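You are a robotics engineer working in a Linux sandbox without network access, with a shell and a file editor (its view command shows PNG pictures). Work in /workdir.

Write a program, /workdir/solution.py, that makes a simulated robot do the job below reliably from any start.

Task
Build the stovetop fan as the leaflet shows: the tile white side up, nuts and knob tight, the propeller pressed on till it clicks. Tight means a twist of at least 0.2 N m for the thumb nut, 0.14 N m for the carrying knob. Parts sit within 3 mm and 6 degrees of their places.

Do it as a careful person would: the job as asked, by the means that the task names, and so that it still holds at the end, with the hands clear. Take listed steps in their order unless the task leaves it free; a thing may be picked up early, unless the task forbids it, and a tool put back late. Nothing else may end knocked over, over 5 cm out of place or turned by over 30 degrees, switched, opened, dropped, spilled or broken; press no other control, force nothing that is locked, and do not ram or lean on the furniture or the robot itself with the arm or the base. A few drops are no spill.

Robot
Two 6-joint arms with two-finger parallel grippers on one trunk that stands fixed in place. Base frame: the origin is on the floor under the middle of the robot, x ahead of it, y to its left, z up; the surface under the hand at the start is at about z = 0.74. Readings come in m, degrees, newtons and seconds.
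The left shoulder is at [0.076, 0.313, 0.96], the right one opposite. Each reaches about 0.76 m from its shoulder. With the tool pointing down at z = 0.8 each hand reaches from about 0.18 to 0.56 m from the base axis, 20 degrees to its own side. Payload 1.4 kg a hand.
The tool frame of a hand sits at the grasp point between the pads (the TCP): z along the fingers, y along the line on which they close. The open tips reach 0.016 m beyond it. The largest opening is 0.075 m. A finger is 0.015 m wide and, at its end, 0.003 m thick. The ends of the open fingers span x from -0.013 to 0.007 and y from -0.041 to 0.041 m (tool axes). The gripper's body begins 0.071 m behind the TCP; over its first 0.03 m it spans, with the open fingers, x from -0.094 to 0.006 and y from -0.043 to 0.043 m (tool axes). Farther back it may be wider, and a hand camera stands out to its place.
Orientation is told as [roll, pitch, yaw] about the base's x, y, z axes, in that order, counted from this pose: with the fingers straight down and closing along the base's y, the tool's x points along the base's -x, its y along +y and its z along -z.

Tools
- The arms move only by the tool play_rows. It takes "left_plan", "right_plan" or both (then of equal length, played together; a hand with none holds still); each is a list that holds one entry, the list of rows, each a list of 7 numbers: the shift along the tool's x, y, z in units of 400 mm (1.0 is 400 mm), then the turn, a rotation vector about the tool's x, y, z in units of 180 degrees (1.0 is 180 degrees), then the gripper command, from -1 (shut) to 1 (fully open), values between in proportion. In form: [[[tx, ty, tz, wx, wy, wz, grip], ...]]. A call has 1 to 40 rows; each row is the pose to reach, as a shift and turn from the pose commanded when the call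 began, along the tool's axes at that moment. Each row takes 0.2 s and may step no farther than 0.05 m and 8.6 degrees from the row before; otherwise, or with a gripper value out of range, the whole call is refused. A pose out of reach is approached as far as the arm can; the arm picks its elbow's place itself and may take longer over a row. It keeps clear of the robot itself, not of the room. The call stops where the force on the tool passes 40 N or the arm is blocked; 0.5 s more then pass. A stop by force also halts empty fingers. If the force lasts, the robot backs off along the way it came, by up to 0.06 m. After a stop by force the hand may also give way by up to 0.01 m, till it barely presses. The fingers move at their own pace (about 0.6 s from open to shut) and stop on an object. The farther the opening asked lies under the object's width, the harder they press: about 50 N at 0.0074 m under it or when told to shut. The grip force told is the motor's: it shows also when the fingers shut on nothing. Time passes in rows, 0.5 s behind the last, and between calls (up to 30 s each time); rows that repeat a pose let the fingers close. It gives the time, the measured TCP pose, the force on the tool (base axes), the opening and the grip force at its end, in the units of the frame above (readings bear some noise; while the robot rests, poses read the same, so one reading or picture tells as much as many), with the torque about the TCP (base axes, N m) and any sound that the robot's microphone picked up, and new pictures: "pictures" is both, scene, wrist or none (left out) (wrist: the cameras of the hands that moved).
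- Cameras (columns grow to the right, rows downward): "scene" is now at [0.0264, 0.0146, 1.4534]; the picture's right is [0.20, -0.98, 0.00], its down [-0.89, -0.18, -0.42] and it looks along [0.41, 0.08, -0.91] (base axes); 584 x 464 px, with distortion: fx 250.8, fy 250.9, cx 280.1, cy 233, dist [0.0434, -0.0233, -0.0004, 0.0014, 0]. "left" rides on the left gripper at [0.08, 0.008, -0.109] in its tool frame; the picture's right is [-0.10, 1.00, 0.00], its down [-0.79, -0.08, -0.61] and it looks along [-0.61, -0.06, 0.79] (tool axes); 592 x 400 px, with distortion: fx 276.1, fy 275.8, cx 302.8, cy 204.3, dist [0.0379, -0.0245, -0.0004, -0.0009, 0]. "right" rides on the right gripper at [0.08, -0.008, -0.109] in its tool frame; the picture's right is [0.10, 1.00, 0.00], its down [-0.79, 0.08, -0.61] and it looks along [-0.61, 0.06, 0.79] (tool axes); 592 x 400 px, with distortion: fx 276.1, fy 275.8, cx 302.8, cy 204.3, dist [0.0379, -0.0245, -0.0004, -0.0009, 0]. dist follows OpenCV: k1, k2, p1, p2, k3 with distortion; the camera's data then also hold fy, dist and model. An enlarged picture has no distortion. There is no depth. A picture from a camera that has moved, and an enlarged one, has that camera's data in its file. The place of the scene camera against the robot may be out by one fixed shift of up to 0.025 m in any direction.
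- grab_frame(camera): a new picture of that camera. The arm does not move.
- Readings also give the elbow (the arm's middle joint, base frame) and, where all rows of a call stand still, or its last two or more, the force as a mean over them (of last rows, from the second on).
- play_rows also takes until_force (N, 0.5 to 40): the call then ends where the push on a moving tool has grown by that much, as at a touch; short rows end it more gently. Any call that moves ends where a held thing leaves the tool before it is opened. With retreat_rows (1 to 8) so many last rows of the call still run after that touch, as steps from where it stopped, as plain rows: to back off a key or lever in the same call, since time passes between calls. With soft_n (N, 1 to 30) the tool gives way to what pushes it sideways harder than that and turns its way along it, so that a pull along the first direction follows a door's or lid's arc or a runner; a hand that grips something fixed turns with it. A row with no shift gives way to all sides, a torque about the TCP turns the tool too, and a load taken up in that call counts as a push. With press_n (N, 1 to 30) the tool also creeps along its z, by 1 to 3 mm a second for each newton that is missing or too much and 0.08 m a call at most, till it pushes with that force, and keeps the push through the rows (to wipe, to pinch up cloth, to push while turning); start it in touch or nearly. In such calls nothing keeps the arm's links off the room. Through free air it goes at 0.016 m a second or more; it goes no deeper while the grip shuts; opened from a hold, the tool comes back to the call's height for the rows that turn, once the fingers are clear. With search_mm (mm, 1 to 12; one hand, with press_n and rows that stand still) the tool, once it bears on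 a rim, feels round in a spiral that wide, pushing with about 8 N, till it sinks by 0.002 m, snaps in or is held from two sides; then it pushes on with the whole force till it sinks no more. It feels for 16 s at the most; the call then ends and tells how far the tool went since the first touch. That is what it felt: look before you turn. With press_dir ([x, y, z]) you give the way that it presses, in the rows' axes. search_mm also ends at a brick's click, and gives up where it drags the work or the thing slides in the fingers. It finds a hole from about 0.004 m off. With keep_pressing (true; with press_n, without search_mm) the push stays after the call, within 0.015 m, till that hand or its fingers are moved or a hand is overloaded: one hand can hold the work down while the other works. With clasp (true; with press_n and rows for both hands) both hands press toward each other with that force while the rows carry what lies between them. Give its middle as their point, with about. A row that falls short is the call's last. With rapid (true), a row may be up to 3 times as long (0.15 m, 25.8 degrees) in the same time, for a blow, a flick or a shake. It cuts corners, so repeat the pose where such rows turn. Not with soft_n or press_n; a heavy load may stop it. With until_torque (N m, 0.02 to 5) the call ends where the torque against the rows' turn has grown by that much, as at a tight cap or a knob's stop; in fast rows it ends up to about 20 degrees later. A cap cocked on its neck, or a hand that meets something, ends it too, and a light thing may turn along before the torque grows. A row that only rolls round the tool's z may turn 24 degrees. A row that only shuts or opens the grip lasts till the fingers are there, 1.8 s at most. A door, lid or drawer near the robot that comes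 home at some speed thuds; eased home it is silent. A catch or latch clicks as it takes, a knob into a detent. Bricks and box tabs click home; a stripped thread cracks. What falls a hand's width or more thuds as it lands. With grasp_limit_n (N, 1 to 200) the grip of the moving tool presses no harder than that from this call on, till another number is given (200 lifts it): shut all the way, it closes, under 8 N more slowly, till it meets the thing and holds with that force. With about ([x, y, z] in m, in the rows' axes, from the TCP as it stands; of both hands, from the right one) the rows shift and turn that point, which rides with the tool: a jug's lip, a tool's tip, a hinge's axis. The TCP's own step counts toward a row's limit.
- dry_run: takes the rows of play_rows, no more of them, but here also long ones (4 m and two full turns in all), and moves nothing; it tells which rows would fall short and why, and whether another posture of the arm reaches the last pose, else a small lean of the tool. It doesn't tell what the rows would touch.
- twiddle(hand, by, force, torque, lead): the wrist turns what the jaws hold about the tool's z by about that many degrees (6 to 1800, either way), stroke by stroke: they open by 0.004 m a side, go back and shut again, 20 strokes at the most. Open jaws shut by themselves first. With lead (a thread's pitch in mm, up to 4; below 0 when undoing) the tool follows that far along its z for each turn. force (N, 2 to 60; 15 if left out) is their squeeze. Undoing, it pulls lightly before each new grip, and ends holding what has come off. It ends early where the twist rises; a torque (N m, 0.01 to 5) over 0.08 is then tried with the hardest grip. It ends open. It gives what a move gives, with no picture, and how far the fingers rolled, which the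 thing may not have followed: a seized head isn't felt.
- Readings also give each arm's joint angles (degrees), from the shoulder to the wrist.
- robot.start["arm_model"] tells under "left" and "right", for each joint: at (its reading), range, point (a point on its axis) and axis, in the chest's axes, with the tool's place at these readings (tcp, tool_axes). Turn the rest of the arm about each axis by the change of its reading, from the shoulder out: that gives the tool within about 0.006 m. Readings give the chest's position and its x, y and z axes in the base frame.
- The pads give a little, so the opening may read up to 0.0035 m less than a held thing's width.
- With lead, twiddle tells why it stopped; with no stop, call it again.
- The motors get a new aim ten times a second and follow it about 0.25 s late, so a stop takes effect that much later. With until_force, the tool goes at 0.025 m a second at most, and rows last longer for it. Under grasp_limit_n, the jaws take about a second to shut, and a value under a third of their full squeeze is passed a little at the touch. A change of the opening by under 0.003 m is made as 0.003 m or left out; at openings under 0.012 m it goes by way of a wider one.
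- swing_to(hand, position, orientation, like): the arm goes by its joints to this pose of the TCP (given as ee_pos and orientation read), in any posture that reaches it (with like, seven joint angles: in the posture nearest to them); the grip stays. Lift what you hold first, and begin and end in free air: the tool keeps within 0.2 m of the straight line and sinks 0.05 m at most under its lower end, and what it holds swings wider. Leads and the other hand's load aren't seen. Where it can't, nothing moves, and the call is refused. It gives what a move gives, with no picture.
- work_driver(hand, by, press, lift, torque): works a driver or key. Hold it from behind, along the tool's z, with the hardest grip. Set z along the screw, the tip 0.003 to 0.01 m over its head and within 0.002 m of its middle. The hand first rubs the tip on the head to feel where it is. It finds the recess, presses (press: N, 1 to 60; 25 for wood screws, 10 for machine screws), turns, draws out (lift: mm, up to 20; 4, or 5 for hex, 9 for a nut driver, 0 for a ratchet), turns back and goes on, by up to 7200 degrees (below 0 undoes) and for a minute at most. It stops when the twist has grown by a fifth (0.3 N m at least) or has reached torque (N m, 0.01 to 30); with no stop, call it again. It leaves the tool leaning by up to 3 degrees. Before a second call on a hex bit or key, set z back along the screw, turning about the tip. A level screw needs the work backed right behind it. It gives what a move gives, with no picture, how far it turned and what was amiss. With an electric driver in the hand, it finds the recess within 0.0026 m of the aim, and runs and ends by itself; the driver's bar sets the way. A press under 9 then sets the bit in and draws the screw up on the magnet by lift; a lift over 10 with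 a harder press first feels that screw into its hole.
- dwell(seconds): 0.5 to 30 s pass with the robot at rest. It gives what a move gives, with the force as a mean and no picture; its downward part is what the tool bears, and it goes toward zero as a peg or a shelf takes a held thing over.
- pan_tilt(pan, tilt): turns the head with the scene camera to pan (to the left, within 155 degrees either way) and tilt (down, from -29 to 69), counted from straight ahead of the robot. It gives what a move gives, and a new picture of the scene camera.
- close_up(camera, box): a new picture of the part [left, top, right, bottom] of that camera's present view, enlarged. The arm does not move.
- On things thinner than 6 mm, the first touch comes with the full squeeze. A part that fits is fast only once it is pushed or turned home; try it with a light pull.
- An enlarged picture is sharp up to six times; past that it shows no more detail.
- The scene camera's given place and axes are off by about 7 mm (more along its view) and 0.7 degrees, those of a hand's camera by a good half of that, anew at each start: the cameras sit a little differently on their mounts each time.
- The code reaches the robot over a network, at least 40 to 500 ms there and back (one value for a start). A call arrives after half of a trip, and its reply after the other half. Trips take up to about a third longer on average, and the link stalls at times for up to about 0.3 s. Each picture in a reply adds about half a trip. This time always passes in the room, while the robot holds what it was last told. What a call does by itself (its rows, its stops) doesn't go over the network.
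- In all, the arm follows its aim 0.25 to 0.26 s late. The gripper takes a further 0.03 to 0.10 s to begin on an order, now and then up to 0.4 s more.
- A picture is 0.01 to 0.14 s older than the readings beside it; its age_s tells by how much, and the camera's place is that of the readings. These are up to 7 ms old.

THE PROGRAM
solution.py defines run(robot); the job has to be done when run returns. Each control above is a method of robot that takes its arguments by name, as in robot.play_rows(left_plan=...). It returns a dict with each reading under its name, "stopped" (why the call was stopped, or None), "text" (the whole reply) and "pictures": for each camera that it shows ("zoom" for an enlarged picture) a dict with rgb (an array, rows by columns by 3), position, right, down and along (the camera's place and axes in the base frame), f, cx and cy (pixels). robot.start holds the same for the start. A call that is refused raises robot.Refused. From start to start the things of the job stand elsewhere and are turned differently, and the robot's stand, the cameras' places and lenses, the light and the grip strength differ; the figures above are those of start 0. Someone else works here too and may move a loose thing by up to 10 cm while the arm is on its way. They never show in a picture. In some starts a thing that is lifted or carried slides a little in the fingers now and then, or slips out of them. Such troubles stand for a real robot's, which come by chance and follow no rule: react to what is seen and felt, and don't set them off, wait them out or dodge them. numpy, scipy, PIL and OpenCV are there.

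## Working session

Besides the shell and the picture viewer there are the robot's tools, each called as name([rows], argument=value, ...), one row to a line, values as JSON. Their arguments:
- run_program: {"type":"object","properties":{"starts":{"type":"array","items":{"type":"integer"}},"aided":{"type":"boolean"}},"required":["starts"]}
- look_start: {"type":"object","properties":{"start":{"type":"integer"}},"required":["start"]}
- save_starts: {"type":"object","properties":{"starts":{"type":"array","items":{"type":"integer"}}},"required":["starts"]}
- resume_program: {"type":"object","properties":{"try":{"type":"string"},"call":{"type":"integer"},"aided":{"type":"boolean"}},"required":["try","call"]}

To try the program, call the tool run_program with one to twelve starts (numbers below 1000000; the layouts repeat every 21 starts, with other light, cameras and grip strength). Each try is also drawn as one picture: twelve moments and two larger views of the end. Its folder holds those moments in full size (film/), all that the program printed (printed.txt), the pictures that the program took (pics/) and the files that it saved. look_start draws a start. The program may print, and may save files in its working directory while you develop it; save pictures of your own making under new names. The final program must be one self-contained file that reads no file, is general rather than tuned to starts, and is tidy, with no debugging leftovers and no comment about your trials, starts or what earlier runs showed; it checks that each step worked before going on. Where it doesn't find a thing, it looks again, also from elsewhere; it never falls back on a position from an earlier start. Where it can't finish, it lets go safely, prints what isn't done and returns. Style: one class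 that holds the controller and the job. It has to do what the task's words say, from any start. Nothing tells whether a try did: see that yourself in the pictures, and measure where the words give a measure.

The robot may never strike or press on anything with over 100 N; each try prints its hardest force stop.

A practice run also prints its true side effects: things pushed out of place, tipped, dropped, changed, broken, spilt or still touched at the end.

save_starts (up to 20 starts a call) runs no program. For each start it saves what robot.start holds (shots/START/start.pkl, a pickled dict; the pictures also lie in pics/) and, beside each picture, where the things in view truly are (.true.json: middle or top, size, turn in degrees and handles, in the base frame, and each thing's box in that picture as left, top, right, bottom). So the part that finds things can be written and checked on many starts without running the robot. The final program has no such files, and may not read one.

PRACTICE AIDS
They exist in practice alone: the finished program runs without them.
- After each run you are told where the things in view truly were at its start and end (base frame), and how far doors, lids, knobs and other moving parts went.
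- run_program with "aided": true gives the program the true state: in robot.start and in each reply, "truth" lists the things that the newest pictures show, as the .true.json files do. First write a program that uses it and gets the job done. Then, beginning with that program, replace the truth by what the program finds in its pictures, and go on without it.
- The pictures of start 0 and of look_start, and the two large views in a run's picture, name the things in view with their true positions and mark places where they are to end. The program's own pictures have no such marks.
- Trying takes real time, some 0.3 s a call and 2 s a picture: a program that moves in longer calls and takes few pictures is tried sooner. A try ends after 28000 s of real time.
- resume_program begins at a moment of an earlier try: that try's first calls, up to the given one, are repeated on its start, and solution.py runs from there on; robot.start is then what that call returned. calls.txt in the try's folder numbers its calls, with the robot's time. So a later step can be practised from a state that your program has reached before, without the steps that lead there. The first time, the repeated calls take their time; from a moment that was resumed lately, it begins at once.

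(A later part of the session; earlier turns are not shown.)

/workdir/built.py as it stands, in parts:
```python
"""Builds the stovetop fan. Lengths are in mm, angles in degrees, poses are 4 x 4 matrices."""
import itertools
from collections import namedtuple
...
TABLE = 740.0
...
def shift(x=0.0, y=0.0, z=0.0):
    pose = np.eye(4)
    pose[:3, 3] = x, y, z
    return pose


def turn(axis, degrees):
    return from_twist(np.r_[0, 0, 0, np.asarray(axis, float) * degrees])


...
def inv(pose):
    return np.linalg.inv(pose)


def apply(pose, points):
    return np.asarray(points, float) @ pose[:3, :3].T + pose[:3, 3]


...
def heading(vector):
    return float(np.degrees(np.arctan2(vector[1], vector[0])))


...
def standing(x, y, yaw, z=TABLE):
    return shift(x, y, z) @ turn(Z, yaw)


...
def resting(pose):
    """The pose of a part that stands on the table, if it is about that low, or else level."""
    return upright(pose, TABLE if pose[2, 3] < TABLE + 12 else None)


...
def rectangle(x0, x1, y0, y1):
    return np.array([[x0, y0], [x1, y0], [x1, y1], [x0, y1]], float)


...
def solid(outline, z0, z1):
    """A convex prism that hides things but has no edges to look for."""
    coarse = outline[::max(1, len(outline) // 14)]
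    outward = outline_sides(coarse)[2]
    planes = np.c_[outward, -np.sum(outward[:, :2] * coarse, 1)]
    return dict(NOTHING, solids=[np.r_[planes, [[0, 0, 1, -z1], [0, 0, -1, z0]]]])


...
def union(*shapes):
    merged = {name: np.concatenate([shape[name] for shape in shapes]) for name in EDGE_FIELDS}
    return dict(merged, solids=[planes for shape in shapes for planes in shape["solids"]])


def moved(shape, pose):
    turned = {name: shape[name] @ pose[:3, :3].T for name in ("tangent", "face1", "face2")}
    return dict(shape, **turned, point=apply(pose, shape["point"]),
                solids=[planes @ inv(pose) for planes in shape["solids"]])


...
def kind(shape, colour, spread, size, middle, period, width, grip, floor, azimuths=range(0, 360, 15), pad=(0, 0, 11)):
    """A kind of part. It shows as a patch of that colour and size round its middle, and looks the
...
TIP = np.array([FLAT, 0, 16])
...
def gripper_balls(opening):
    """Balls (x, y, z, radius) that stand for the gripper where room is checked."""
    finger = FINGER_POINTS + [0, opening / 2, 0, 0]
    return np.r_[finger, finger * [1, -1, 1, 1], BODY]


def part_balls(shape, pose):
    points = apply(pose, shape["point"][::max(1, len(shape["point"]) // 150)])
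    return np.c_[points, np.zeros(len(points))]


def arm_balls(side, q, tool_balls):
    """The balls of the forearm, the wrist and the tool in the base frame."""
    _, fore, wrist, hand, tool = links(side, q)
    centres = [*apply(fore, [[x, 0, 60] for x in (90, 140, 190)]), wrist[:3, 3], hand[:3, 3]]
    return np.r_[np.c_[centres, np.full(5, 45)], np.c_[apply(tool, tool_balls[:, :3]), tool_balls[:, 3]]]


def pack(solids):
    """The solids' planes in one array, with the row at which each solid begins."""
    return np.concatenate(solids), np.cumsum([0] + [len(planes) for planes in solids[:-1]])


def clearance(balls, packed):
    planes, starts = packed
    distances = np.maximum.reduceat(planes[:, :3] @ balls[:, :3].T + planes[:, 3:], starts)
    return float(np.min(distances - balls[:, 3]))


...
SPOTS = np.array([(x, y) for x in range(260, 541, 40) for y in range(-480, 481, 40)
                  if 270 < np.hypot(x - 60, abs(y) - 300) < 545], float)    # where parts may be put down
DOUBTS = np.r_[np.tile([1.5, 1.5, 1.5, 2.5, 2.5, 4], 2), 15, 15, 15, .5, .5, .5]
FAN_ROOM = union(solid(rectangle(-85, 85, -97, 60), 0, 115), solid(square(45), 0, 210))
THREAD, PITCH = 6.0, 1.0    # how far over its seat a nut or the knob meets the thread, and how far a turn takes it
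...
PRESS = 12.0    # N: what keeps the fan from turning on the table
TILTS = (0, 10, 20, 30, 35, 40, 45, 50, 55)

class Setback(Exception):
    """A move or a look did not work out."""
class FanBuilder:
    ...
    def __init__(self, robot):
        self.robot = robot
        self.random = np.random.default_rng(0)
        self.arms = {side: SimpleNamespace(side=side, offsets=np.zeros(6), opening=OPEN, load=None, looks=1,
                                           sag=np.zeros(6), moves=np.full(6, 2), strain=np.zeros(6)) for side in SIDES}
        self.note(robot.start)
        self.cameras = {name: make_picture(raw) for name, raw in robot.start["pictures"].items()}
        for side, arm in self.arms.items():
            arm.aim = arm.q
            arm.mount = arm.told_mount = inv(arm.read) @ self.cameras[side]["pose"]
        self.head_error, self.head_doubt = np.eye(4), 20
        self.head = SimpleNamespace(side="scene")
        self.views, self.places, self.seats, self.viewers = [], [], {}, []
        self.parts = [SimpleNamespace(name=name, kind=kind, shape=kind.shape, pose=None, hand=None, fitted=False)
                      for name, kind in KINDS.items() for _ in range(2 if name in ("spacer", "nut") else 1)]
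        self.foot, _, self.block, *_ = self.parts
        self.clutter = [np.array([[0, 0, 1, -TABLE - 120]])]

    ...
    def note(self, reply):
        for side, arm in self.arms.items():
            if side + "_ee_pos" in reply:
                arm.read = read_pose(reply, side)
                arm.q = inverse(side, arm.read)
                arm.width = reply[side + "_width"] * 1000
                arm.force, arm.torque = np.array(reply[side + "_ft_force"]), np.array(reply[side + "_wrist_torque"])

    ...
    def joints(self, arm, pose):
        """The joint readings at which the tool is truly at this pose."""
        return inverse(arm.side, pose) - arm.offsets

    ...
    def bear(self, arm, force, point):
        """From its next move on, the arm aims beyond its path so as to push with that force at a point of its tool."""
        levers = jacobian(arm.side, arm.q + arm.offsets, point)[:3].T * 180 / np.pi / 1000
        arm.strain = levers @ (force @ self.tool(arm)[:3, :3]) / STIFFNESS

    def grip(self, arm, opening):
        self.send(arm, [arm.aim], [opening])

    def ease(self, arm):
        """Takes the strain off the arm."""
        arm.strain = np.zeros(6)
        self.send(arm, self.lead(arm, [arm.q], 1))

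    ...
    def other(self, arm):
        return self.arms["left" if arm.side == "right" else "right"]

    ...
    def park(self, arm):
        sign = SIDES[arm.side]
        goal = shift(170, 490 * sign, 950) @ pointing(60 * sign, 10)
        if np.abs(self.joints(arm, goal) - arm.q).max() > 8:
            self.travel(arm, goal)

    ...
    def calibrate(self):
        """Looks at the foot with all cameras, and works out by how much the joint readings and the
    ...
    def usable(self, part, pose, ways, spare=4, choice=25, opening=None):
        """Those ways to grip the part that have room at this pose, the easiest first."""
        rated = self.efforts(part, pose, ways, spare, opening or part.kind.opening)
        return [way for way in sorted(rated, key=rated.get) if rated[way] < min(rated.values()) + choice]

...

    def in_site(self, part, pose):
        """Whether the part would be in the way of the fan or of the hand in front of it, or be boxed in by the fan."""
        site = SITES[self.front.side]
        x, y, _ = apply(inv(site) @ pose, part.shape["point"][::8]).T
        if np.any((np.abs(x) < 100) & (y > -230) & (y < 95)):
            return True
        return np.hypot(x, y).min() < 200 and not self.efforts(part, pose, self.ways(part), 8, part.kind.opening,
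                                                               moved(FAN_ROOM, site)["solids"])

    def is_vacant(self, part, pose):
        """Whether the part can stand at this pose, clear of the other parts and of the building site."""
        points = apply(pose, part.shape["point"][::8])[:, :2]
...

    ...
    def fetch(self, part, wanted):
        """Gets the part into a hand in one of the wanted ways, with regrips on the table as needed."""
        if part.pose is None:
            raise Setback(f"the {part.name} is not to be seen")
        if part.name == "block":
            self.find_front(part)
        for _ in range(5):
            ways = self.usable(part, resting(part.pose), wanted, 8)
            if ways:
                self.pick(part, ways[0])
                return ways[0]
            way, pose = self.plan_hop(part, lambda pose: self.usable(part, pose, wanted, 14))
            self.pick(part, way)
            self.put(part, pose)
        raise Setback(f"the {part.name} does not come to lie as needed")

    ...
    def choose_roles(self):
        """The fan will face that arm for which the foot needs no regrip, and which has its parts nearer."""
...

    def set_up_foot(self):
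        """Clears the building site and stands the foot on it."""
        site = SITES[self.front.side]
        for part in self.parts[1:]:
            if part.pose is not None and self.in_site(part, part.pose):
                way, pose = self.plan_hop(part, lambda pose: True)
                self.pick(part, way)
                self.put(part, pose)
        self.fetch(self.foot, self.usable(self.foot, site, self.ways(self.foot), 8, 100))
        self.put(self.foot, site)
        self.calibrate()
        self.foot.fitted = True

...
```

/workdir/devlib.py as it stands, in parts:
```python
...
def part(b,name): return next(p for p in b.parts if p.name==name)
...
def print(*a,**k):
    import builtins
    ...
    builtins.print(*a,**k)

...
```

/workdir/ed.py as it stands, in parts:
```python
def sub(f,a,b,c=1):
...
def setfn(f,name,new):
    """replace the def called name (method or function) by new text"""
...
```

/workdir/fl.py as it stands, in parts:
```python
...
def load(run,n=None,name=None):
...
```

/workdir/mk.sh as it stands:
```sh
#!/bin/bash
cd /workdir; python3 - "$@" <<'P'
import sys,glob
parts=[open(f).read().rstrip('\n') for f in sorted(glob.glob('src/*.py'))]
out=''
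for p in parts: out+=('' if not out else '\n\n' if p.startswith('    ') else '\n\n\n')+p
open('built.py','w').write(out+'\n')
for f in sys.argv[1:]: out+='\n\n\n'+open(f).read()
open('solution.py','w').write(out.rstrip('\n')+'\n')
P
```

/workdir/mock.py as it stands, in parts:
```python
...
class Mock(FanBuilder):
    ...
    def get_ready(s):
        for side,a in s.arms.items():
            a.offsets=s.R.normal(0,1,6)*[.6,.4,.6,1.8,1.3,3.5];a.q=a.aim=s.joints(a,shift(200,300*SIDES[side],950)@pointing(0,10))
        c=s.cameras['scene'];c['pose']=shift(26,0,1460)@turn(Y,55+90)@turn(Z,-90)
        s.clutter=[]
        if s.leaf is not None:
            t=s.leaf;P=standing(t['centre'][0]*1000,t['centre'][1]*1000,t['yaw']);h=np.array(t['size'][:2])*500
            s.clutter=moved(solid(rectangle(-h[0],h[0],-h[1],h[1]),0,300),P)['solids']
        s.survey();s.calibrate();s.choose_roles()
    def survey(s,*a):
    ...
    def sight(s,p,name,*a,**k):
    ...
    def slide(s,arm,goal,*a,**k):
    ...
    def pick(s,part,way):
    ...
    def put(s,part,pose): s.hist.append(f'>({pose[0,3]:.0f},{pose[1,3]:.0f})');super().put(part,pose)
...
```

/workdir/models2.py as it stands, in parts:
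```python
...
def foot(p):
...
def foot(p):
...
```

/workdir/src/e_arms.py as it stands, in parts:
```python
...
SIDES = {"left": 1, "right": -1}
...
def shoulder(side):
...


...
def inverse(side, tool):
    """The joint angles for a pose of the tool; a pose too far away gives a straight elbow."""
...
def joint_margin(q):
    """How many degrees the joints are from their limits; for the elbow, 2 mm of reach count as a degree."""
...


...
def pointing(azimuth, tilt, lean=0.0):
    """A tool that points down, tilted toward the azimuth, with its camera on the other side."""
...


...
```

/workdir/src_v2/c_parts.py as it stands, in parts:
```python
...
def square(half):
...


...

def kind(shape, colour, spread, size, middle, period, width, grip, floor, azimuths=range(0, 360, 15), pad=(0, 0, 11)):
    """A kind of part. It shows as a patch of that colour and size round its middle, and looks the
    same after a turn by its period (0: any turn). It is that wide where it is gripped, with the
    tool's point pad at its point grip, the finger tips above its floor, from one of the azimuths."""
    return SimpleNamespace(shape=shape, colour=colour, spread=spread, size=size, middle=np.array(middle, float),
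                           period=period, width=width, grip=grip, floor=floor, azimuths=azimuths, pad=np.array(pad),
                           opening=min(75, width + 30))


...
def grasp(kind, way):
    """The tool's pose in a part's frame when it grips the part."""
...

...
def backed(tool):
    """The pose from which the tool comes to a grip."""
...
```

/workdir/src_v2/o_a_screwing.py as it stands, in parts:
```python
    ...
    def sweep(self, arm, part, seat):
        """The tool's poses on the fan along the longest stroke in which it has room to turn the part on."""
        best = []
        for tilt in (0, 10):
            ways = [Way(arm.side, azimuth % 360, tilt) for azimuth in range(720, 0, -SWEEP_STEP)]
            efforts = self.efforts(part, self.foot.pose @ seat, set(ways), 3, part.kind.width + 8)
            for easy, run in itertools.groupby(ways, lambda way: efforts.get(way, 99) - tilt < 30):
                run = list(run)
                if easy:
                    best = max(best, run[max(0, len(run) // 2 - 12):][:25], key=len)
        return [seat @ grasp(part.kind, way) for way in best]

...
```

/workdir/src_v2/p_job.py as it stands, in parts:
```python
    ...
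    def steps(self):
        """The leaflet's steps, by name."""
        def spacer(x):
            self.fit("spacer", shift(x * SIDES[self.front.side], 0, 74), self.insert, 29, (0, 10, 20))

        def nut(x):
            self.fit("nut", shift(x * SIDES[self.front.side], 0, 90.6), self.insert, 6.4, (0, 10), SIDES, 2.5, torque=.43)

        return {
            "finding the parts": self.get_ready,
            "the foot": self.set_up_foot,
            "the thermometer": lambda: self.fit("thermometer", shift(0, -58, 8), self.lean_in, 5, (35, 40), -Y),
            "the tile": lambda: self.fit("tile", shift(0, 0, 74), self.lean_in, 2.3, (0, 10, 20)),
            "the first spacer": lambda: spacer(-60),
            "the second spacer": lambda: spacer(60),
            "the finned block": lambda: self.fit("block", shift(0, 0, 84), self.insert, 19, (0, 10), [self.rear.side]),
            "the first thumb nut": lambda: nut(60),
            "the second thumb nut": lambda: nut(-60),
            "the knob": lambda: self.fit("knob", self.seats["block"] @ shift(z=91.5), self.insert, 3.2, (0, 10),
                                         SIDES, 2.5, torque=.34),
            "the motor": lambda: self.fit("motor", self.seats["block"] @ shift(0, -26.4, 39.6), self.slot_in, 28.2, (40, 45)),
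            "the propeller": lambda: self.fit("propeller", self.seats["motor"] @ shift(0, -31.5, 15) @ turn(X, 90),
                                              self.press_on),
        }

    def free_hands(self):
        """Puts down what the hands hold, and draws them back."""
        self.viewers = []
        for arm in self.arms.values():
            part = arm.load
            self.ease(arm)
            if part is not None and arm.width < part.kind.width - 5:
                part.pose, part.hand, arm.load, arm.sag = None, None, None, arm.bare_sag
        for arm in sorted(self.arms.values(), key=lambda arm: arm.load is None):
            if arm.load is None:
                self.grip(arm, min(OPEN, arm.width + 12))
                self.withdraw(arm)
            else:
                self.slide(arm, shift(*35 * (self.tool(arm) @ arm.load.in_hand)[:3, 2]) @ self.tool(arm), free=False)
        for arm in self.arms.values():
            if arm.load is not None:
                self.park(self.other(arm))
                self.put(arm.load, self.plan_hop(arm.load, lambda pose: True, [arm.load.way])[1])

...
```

```bash
cd /workdir; cat > t.py <<'E'
from ed import *
setfn('m','plan_hop','''
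    def plan_hop(self, part, ways, wanted=None):
        """One of the ways to grip the part, and a place to put it from which it can be gripped as
        wanted, or at least more easily than now."""
        @functools.cache
        def worth(x, y, yaw):
            pose = standing(x, y, yaw)
            if not self.is_vacant(part, pose):
                return 0
            return 2 if wanted is None or self.usable(part, pose, wanted, 14) else 1

        spots = sorted(SPOTS, key=lambda spot: np.linalg.norm(spot - part.pose[:2, 3]))
        best = (-np.inf, None, None)
        for spot, way in itertools.product(spots, ways):
            outward = heading(spot - shoulder(way.side)[:2]) - way.azimuth
            for swing in (0, -20, 20, -40, 40, -60, 60, -80, 80):
                pose = standing(*spot, outward + swing)
                merit = worth(*spot, (outward + swing) * bool(part.kind.period))
                score = self.random.random() * 30 - np.linalg.norm(spot - [400, 0]) / 5 + abs(swing) / 4
                if (merit == 2 or merit and score > best[0]) and self.usable(part, pose, [way], 8):
                    if merit == 2:
                        return way, pose
                    best = (score, way, pose)
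        if best[1] is None:
            raise Setback(f"there is no place to put the {part.name}")
        return best[1:]

    def hop(self, part, wanted=None):
        """Moves a part on the table to where it can be gripped as wanted; one that no hand can grip is drawn nearer."""
        ways = [way for side in SIDES for way in self.usable(part, resting(part.pose), self.ways(part, TILTS, [side]))[:3]]
        if not ways:
            return self.draw_nearer(part)
        way, pose = self.plan_hop(part, ways, wanted)
        self.pick(part, way)
        self.put(part, pose)

    def draw_nearer(self, part):
        raise Setback(f"no hand can take the {part.name}")
''')
sub('m','''            way, pose = self.plan_hop(part, lambda pose: self.usable(part, pose, wanted, 14))
            self.pick(part, way)
            self.put(part, pose)
''','''            self.hop(part, wanted)
''')
sub('m','''                way, pose = self.plan_hop(part, lambda pose: True)
                self.pick(part, way)
                self.put(part, pose)
''','''                self.hop(part)
''')
sub('src/p_job.py','self.plan_hop(arm.load, lambda pose: True, [arm.load.way])','self.plan_hop(arm.load, [arm.load.way])')
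sub('a','import itertools','import functools\nimport itertools')
sub('k','45, 50, 55)','45, 50, 55, 60, 70)')
sub('src/p_job.py','self.insert, 19, (0, 10)','self.insert, 19, (0, 10, 20)')
E
python3 t.py; ./mk.sh; time OMP_NUM_THREADS=1 timeout 570 python3 mock.py
```

```text
1 r cpu16 gap(87, 'block6') clip(0, 'tile3', 'withdraw') foo:l0/0 >(345,20) blo:l90/30 >(540,200) kno:r45/50 >(500,-80)
2 r cpu4 gap(85, 'foot1') clip(0, 'parts0', 'park') kno:l60/0 >(300,160) foo:r180/0 >(345,20) !!thermometer2: no hand can take the thermometer @bring/fetch/hop
3 r cpu5 gap(405, 'parts0') clip(0, 'parts0', 'park') mot:r90/10 >(500,-80) til:l90/10 >(420,120) nut:r40/0 >(380,-120) !!foot1: no hand can take the foot @set_up_foot/fetch/hop
4 r cpu18 gap(83, 'foot1') clip(0, 'tile3', 'withdraw') foo:r180/10 >(345,20) til:l270/30 >(540,320) blo:r0/70 >(540,80)
0 l cpu59 gap(69, 'block6') clip(0, 'tile3', 'withdraw') mot:l90/0 >(380,120) nut:l200/20 >(420,-120) foo:r180/45 >(345,-20) blo:l270/30 >(500,40) blo:r270/30 >(380,-320) nut:l140/40 >(460,80) nut:l60/40 >(460,80) !!knob9: no hand can take the knob @bring/fetch/hop
5 r cpu19 gap(81, 'foot1') clip(0, 'tile3', 'withdraw') spa:l0/0 >(420,120) nut:l20/20 >(380,-120) foo:r180/35 >(345,20) the:r45/50 >(540,-80) blo:l90/60 >(540,160) nut:r10/50 >(540,-160)
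6 r cpu32 gap(85, 'foot1') clip(0, 'tile3', 'withdraw') nut:r280/0 >(340,-160) foo:r180/0 >(345,20) the:l240/0 >(380,240) til:l90/40 >(540,80) spa:l165/35 >(540,440) blo:l0/50 >(540,320) nut:l230/30 >(500,-80) pro:r165/35 >(540,-160)
8 r cpu22 gap(80, 'foot1') clip(0, 'tile3', 'withdraw') nut:r120/0 >(380,-120) foo:r180/20 >(345,20) the:l315/0 >(380,240) til:l90/50 >(500,-40) blo:l0/60 >(540,280)
9 r cpu22 gap(75, 'block6') clip(0, 'tile3', 'withdraw') til:l270/0 >(460,80) spa:r30/0 >(380,-160) foo:r180/10 >(345,20) the:l0/0 >(340,200) nut:r300/30 >(540,-280) kno:l180/35 >(540,160)
10 r cpu21 gap(87, 'block6') clip(0, 'tile3', 'withdraw') foo:l0/10 >(345,20) the:l105/0 >(500,120) spa:l135/50 >(540,80) spa:l345/40 >(540,320) blo:l90/60 >(540,160) kno:l120/20 >(540,320) pro:r30/40 >(540,-120)
11 r cpu22 gap(87, 'block6') clip(0, 'tile3', 'withdraw') spa:l315/0 >(300,160) nut:r140/0 >(380,-120) foo:l0/40 >(345,20) the:l195/0 >(380,240) spa:l90/35 >(540,160) blo:l0/55 >(540,320) nut:r350/20 >(540,-200)
12 r cpu22 gap(79, 'foot1') clip(0, 'tile3', 'withdraw') mot:l90/20 >(500,-40) spa:l270/0 >(420,120) foo:l180/20 >(340,200) foo:r180/30 >(345,20) til:l180/30 >(420,320) spa:l60/35 >(540,480) nut:r70/45 >(500,-120) kno:l120/20 >(540,440) mot:r90/10 >(500,-40)
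13 r cpu22 gap(85, 'block6') clip(9, 'propeller11', 'swivel') foo:r0/0 >(345,20) the:l225/40 >(460,80) spa:l345/40 >(540,80) blo:l180/50 >(500,320) kno:r225/50 >(460,-80)
14 l cpu173 gap(59, 'block6') clip(0, 'tile3', 'withdraw') spa:l225/0 >(300,160) nut:l190/20 >(420,-120) foo:l180/20 >(345,-20) the:l210/50 >(420,-200) blo:l270/35 >(300,-160) nut:l130/40 >(420,80) nut:l10/50 >(420,80) kno:r225/50 >(420,-120) mot:r90/10 >(540,-120) pro:r90/35 >(540,80)
15 r cpu39 gap(87, 'block6') clip(0, 'tile3', 'withdraw') nut:l240/0 >(460,80) nut:r180/0 >(380,-120) foo:l0/60 >(345,20) the:l255/0 >(340,240) spa:l165/50 >(540,80) nut:r0/30 >(460,-80)
16 l cpu6 gap(282, 'parts0') clip(0, 'thermometer2', 'withdraw') mot:r90/20 >(500,0) foo:l0/0 >(345,-20) !!tile3: no hand can take the tile @bring/fetch/hop
17 r cpu31 gap(79, 'block6') clip(0, 'tile3', 'withdraw') til:l270/20 >(340,-160) the:l285/0 >(460,80) kno:l255/20 >(500,-40) foo:r180/60 >(340,0) foo:r180/0 >(345,20) spa:l15/50 >(540,80) blo:l180/40 >(500,160) nut:l330/40 >(500,-120)
18 r cpu11 gap(343, 'foot1') clip(0, 'tile3', 'withdraw') mot:r90/30 >(500,-40) nut:r200/0 >(380,-120) foo:l0/50 >(420,80) foo:l0/0 >(345,20) the:l225/20 >(460,120) !!spacer4: no hand can take the spacer @bring/fetch/hop
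19 r cpu48 gap(87, 'block6') clip(0, 'tile3', 'withdraw') til:l90/20 >(460,-80) the:l135/0 >(380,160) nut:l100/0 >(460,200) foo:l0/40 >(345,20) blo:l90/30 >(540,360) nut:r180/40 >(460,-80)
20 r cpu23 gap(80, 'foot1') clip(0, 'tile3', 'withdraw') til:l180/0 >(300,160) the:r75/0 >(420,-120) foo:r180/35 >(345,20) blo:l270/45 >(540,240) nut:r270/50 >(500,-80) pro:r120/40 >(540,-280)
real	9m30.019s
user	0m0.345s
sys	0m0.104s
```

```bash
cd /workdir; grep -n "front.side\|rear.side\|SITES\|ABEAM\|choose_roles" src/*.py | cut -c1-170; python3 - <<'E'
import json,glob
for s in (3,7,18):
    print(s,[(t['name'].split()[-1][:4],int(t['centre'][0]*1000),int(t['centre'][1]*1000),t['yaw']) for t in json.load(open(glob.glob(f'/workdir/shots/{s}/pics/*scene*.true.json')[0]))['things']])
E
```

```text
src/k_motion.py:2:SITES = {"right": standing(345, 20, -45), "left": standing(345, -20, 231)}    # the fan is built facing one arm
src/k_motion.py:3:ABEAM = {"right": 5, "left": 178}    # how it is turned between the arms for the propeller
src/m_handling.py:32:        site = SITES[self.front.side]
src/m_handling.py:168:    def choose_roles(self):
src/m_handling.py:171:            wanted = self.usable(self.foot, SITES[side], self.ways(self.foot), 8, 100)
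src/m_handling.py:181:        site = SITES[self.front.side]
src/o_z_pressing.py:75:        if abs(wrap(ABEAM[front.side] - heading(fan.pose[:3, 0]))) > 8:
src/o_z_pressing.py:76:            self.swivel(ABEAM[front.side])
src/o_z_pressing.py:77:        self.bring(part, seat, 12, (-10, -20), [front.side])
src/p_job.py:13:        self.choose_roles()
src/p_job.py:42:            self.fit("spacer", shift(x * SIDES[self.front.side], 0, 74), self.insert, 29, (0, 10, 20))
src/p_job.py:45:            self.fit("nut", shift(x * SIDES[self.front.side], 0, 90.6), self.insert, 6.4, (0, 10), SIDES, 2.5, torque=.43)
src/p_job.py:54:            "the finned block": lambda: self.fit("block", shift(0, 0, 84), self.insert, 19, (0, 10, 20), [self.rear.side]),
3 [('foot', 617, -9, 105.0), ('ther', 507, 334, -176.0), ('tile', 439, -10, -153.0), ('bloc', 513, 180, -85.0), ('moto', 487, -82, -97.0), ('spac', 458, 406, 68.0), ('spac', 658, 314, 132.0), ('nut', 361, -29, 6.0), ('nut', 440, -381, -153.0), ('knob', 597, 168, -151.0), ('prop', 570, -270, 83.0)]
7 [('foot', 452, 104, 143.0), ('ther', 401, 456, -134.0), ('tile', 301, 206, 177.0), ('bloc', 645, 198, -134.0), ('moto', 477, -47, -91.0), ('spac', 333, 455, 70.0), ('spac', 395, 237, -168.0), ('nut', 661, 11, 174.0), ('nut', 414, -36, -51.0), ('knob', 558, 383, 30.0), ('prop', 562, -187, -77.0)]
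18 [('foot', 627, -33, 7.0), ('ther', 591, 318, 136.0), ('tile', 444, 234, -140.0), ('bloc', 571, 162, -67.0), ('moto', 468, -42, -52.0), ('spac', 691, 262, -103.0), ('spac', 705, 171, -102.0), ('nut', 506, 28, 130.0), ('nut', 385, -18, -160.0), ('knob', 351, 306, -156.0), ('prop', 533, -253, -57.0)]
```

```bash
cd /workdir; cat > t.py <<'E'
from ed import *
O='src/o_a_screwing.py';P='src/o_z_pressing.py';J='src/p_job.py'
sub('k','''SITES = {"right": standing(345, 20, -45), "left": standing(345, -20, 231)}    # the fan is built facing one arm
ABEAM = {"right": 5, "left": 178}    # how it is turned between the arms for the propeller
''','''SITE = standing(345, 20, -45)    # the fan is built here, facing the right arm
ABEAM = 5    # how it is turned between the arms for the propeller
''')
sub('k','''        self.note(robot.start)
''','''        self.front, self.rear = self.arms["right"], self.arms["left"]
        self.note(robot.start)
''')
sub('k','''        return self.arms["left" if arm.side == "right" else "right"]''','''        return self.rear if arm is self.front else self.front''')
setfn('m','choose_roles','')
sub(J,'        self.choose_roles()\n','')
sub(J,'shift(x * SIDES[self.front.side], 0, 74)','shift(x, 0, 74)')
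sub(J,'shift(x * SIDES[self.front.side], 0, 90.6)','shift(x, 0, 90.6)')
sub(J,'''spacer(-60),
            "the second spacer": lambda: spacer(60)''','''spacer(60),
            "the second spacer": lambda: spacer(-60)''')
sub(J,'''nut(60),
            "the second thumb nut": lambda: nut(-60)''','''nut(-60),
            "the second thumb nut": lambda: nut(60)''')
sub(P,'ABEAM[front.side]','ABEAM',0)
setfn('m','efforts','''
    def efforts(self, part, pose, ways, spare, opening, obstacles=None):
        """Yields those ways to grip the part that have room at this pose, and how awkward they are."""
        on_fan = [self.foot] if pose[2, 3] > TABLE + 4 else []
        obstacles, balls = obstacles or self.obstacles([part, *on_fan], 7), gripper_balls(opening)
        near = pack([planes @ inv(place) for shape, place in [(part.shape, pose), *[(fan.shape, fan.pose) for fan in on_fan]]
                     for planes in shape["solids"]])
        for way in ways:
            arm, hold = self.arms[way.side], pose @ grasp(part.kind, way)
            q = self.joints(arm, hold)
            if joint_margin(q) <= spare:
                continue
            over = self.joints(arm, backed(hold) if on_fan else shift(z=15) @ backed(hold))
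            margin = min(joint_margin(q), joint_margin(over) + 3)
            if margin > spare:
                placed, raised = (arm_balls(arm.side, angles + arm.offsets, balls) for angles in (q, over))
                if clearance(np.r_[placed, raised], obstacles) > 1.5 and clearance(placed, near) > 1.5:
                    yield way, abs(way.tilt) + 2 * max(0, 20 - margin) + abs(q[5]) / 8 + abs(q[4] - 90) / 8
''')
setfn('m','usable','''
    def usable(self, part, pose, ways, spare=4, choice=25, opening=None, obstacles=None):
        """Those ways to grip the part that have room at this pose, the easiest first."""
        rated = dict(self.efforts(part, pose, ways, spare, opening or part.kind.opening, obstacles))
        return [way for way in sorted(rated, key=rated.get) if rated[way] < min(rated.values()) + choice]

    def grips(self, part, obstacles=None):
        """The few easiest ways in which each hand can grip the part where it stands."""
        return [way for side in SIDES
                for way in self.usable(part, resting(part.pose), self.ways(part, TILTS, [side]), obstacles=obstacles)[:4]]
''')
sub(O,'efforts = self.efforts(part, self.foot.pose @ seat, set(ways), 3, part.kind.width + 8)','efforts = dict(self.efforts(part, self.foot.pose @ seat, set(ways), 3, part.kind.width + 8))')
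setfn('m','in_site','''
    def in_site(self, part, pose):
        """Whether the part would be in the way of the fan or of the hand in front of it, or be boxed in by the fan."""
        x, y, _ = apply(inv(SITE) @ pose, part.shape["point"][::8]).T
        if np.any((np.abs(x) < 100) & (y > -230) & (y < 95)):
            return True
        return np.hypot(x, y).min() < 200 and not any(self.efforts(
            part, pose, self.ways(part, (20, 35, 0)), 8, part.kind.opening, self.obstacles(self.parts, 7, FAN_ROOM)))
''')
sub('k','FAN_ROOM = union(solid(rectangle(-85, 85, -97, 60), 0, 115), solid(square(45), 0, 210))','FAN_ROOM = moved(union(solid(rectangle(-85, 85, -97, 60), 0, 115), solid(square(45), 0, 210)), SITE)["solids"]')
setfn('m','is_vacant','''
    def is_vacant(self, part, pose, keep_clear):
        """Whether the part can stand at this pose, clear of the other parts, of some points and of the building site."""
        points = apply(pose, part.shape["point"][::8])[:, :2]
        others = [apply(other.pose, other.shape["point"][::8]) for other in self.parts
                  if other is not part and other.pose is not None and other.hand is None]
        return (all(cdist(points, other[:, :2]).min() > 35 for other in [*others, *keep_clear])
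                and (part is self.foot or not self.in_site(part, pose)))
''')
sub('m','def plan_hop(self, part, ways, wanted=None):','def plan_hop(self, part, ways, wanted=None, keep_clear=()):')
sub('m','if not self.is_vacant(part, pose):','if not self.is_vacant(part, pose, keep_clear):')
sub('m','return 2 if wanted is None or self.usable(part, pose, wanted, 14) else 1','return 2 if wanted is None or any(self.efforts(part, pose, wanted, 14, part.kind.opening)) else 1')
setfn('m','hop','''
    def hop(self, part, wanted=None, keep_clear=()):
        """Moves a part on the table toward where it can be gripped as wanted."""
        ways = self.grips(part)
        if ways:
            way, pose = self.plan_hop(part, ways, wanted, keep_clear)
            self.pick(part, way)
            self.put(part, pose)
        elif keep_clear:
            raise Setback(f"no hand can take the {part.name}")
        else:
            self.make_reachable(part)

    def make_reachable(self, part):
        """For a part that no hand can grip: moves aside what is in the way, or draws the part nearer."""
        others = [other for other in self.parts if other is not part and not other.fitted and other.pose is not None]
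        pose, choices = resting(part.pose), []
        courses = [(self.arms[way.side], [pose @ grasp(part.kind, way), shift(z=15) @ backed(pose @ grasp(part.kind, way))],
                    gripper_balls(part.kind.opening)) for way in self.grips(part, self.obstacles([part, *others], 7))]
        for arm, tools, balls in courses or self.drags(part):
            swept = np.concatenate([arm_balls(arm.side, inverse(arm.side, tool), balls) for tool in tools])
            blockers = [other for other in others if clearance(swept, pack(moved(other.shape, other.pose)["solids"])) < 10]
            choices.append((sum(other.kind.size for other in blockers), blockers, swept, arm, tools))
        if not choices:
            raise Setback(f"no hand can reach the {part.name}")
        _, blockers, swept, arm, tools = min(choices, key=lambda choice: choice[0])
        if blockers:
            self.hop(blockers[0], None, [swept[swept[:, 2] - swept[:, 3] < TABLE + 110]])
        else:
            self.draw_nearer(part, arm, tools)

    def drags(self, part):
        """Yields the ways to draw the part nearer under the shut finger tips: arm, poses of the tool, balls."""
        top = resting(part.pose) @ shift(*part.kind.top)
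        for arm, roll, swing in itertools.product(self.arms.values(), (90, -90), (0, -25, 25)):
            azimuth = heading(top[:3, 3] - shoulder(arm.side))
            out, way = turn(Z, azimuth)[:3, 0], turn(Z, azimuth + swing)[:3, 0]
            tool = shift(*top[:3, 3] + out * min(9, part.kind.width / 3) + 2.4 * Z)
            tool = tool @ pointing(azimuth, 58) @ turn(Z, roll) @ shift(z=-TIP[2])
            tools = [shift(*-way * distance) @ tool for distance in (0, 45, 90)]
            balls = np.r_[gripper_balls(0), part_balls(part.shape, inv(tool) @ resting(part.pose))]
            if all(joint_margin(self.joints(arm, pose)) > 2 for pose in tools):
                yield arm, tools, balls
''')
setfn('m','draw_nearer','''
    def draw_nearer(self, part, arm, tools):
        """Presses the shut finger tips lightly on the part and draws it along the table."""
        believed, way = part.pose[:3, 3], (tools[-1] - tools[0])[:3, 3]
        self.park(self.other(arm))
        self.grip(arm, 0)
        for move, up, reach in ((self.travel, 40, 22), (self.slide, 12, 6)):
            move(arm, shift(*part.pose[:3, 3] - believed + up * Z) @ tools[0])
            if not self.sight(part, arm.side, reach):
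                raise Setback(f"the {part.name} is not where it was")
        tool = shift(*part.pose[:3, 3] - believed) @ tools[0]
        self.slide(arm, tool, .2, False)
        self.bear(arm, -3.5 * Z, [0, 0, TIP[2]])
        self.slide(arm, tool, .2, False)
        self.slide(arm, shift(*way) @ tool, .15, False)
        self.ease(arm)
        self.slide(arm, shift(z=40) @ self.tool(arm))
        part.pose = shift(*way) @ part.pose
        if not self.sight(part, arm.side, 25):
            raise Setback(f"the {part.name} did not come along")
''')
sub('m','for _ in range(5):\n            ways = self.usable(part, resting','for _ in range(7):\n            ways = self.usable(part, resting')
setfn('m','set_up_foot','''
    def set_up_foot(self):
        """Clears the building site and stands the foot on it."""
        for part in self.parts[1:] * 3:
            if part.pose is not None and self.in_site(part, resting(part.pose)):
                self.hop(part)
        self.fetch(self.foot, self.usable(self.foot, SITE, self.ways(self.foot), 8, 100))
        self.put(self.foot, SITE)
        self.calibrate()
        self.foot.fitted = True
''')
sub('mock.py','s.survey();s.calibrate();s.choose_roles()','s.survey();s.calibrate()')
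E
python3 t.py; python3 - <<'E'
import re
s=open('/workdir/src/c_parts.py').read()
print(s[s.index('def kind('):s.index('Way = ')][:900])
E
```

```text
def kind(shape, colour, spread, size, middle, period, width, grip, floor, azimuths=range(0, 360, 15), pad=(0, 0, 11)):
    """A kind of part. It shows as a patch of that colour and size round its middle, and looks the
    same after a turn by its period (0: any turn). It is that wide where it is gripped, with the
    tool's point pad at its point grip, the finger tips above its floor, from one of the azimuths."""
    return SimpleNamespace(shape=shape, colour=colour, spread=spread, size=size, middle=np.array(middle, float),
                           period=period, width=width, grip=grip, floor=floor, azimuths=azimuths, pad=np.array(pad),
                           opening=min(75, width + 30))


WHITE, BRASS = (.29, -.03, .5), (.52, .6, -.05)
KINDS = {
    "foot": kind(foot_shape(), (.33, -.04, -.85), (.15, .12, .3), 110, (0, -8, 40), 360,
                 51.4, (0, 0, 70), 50, (0, 180),
```

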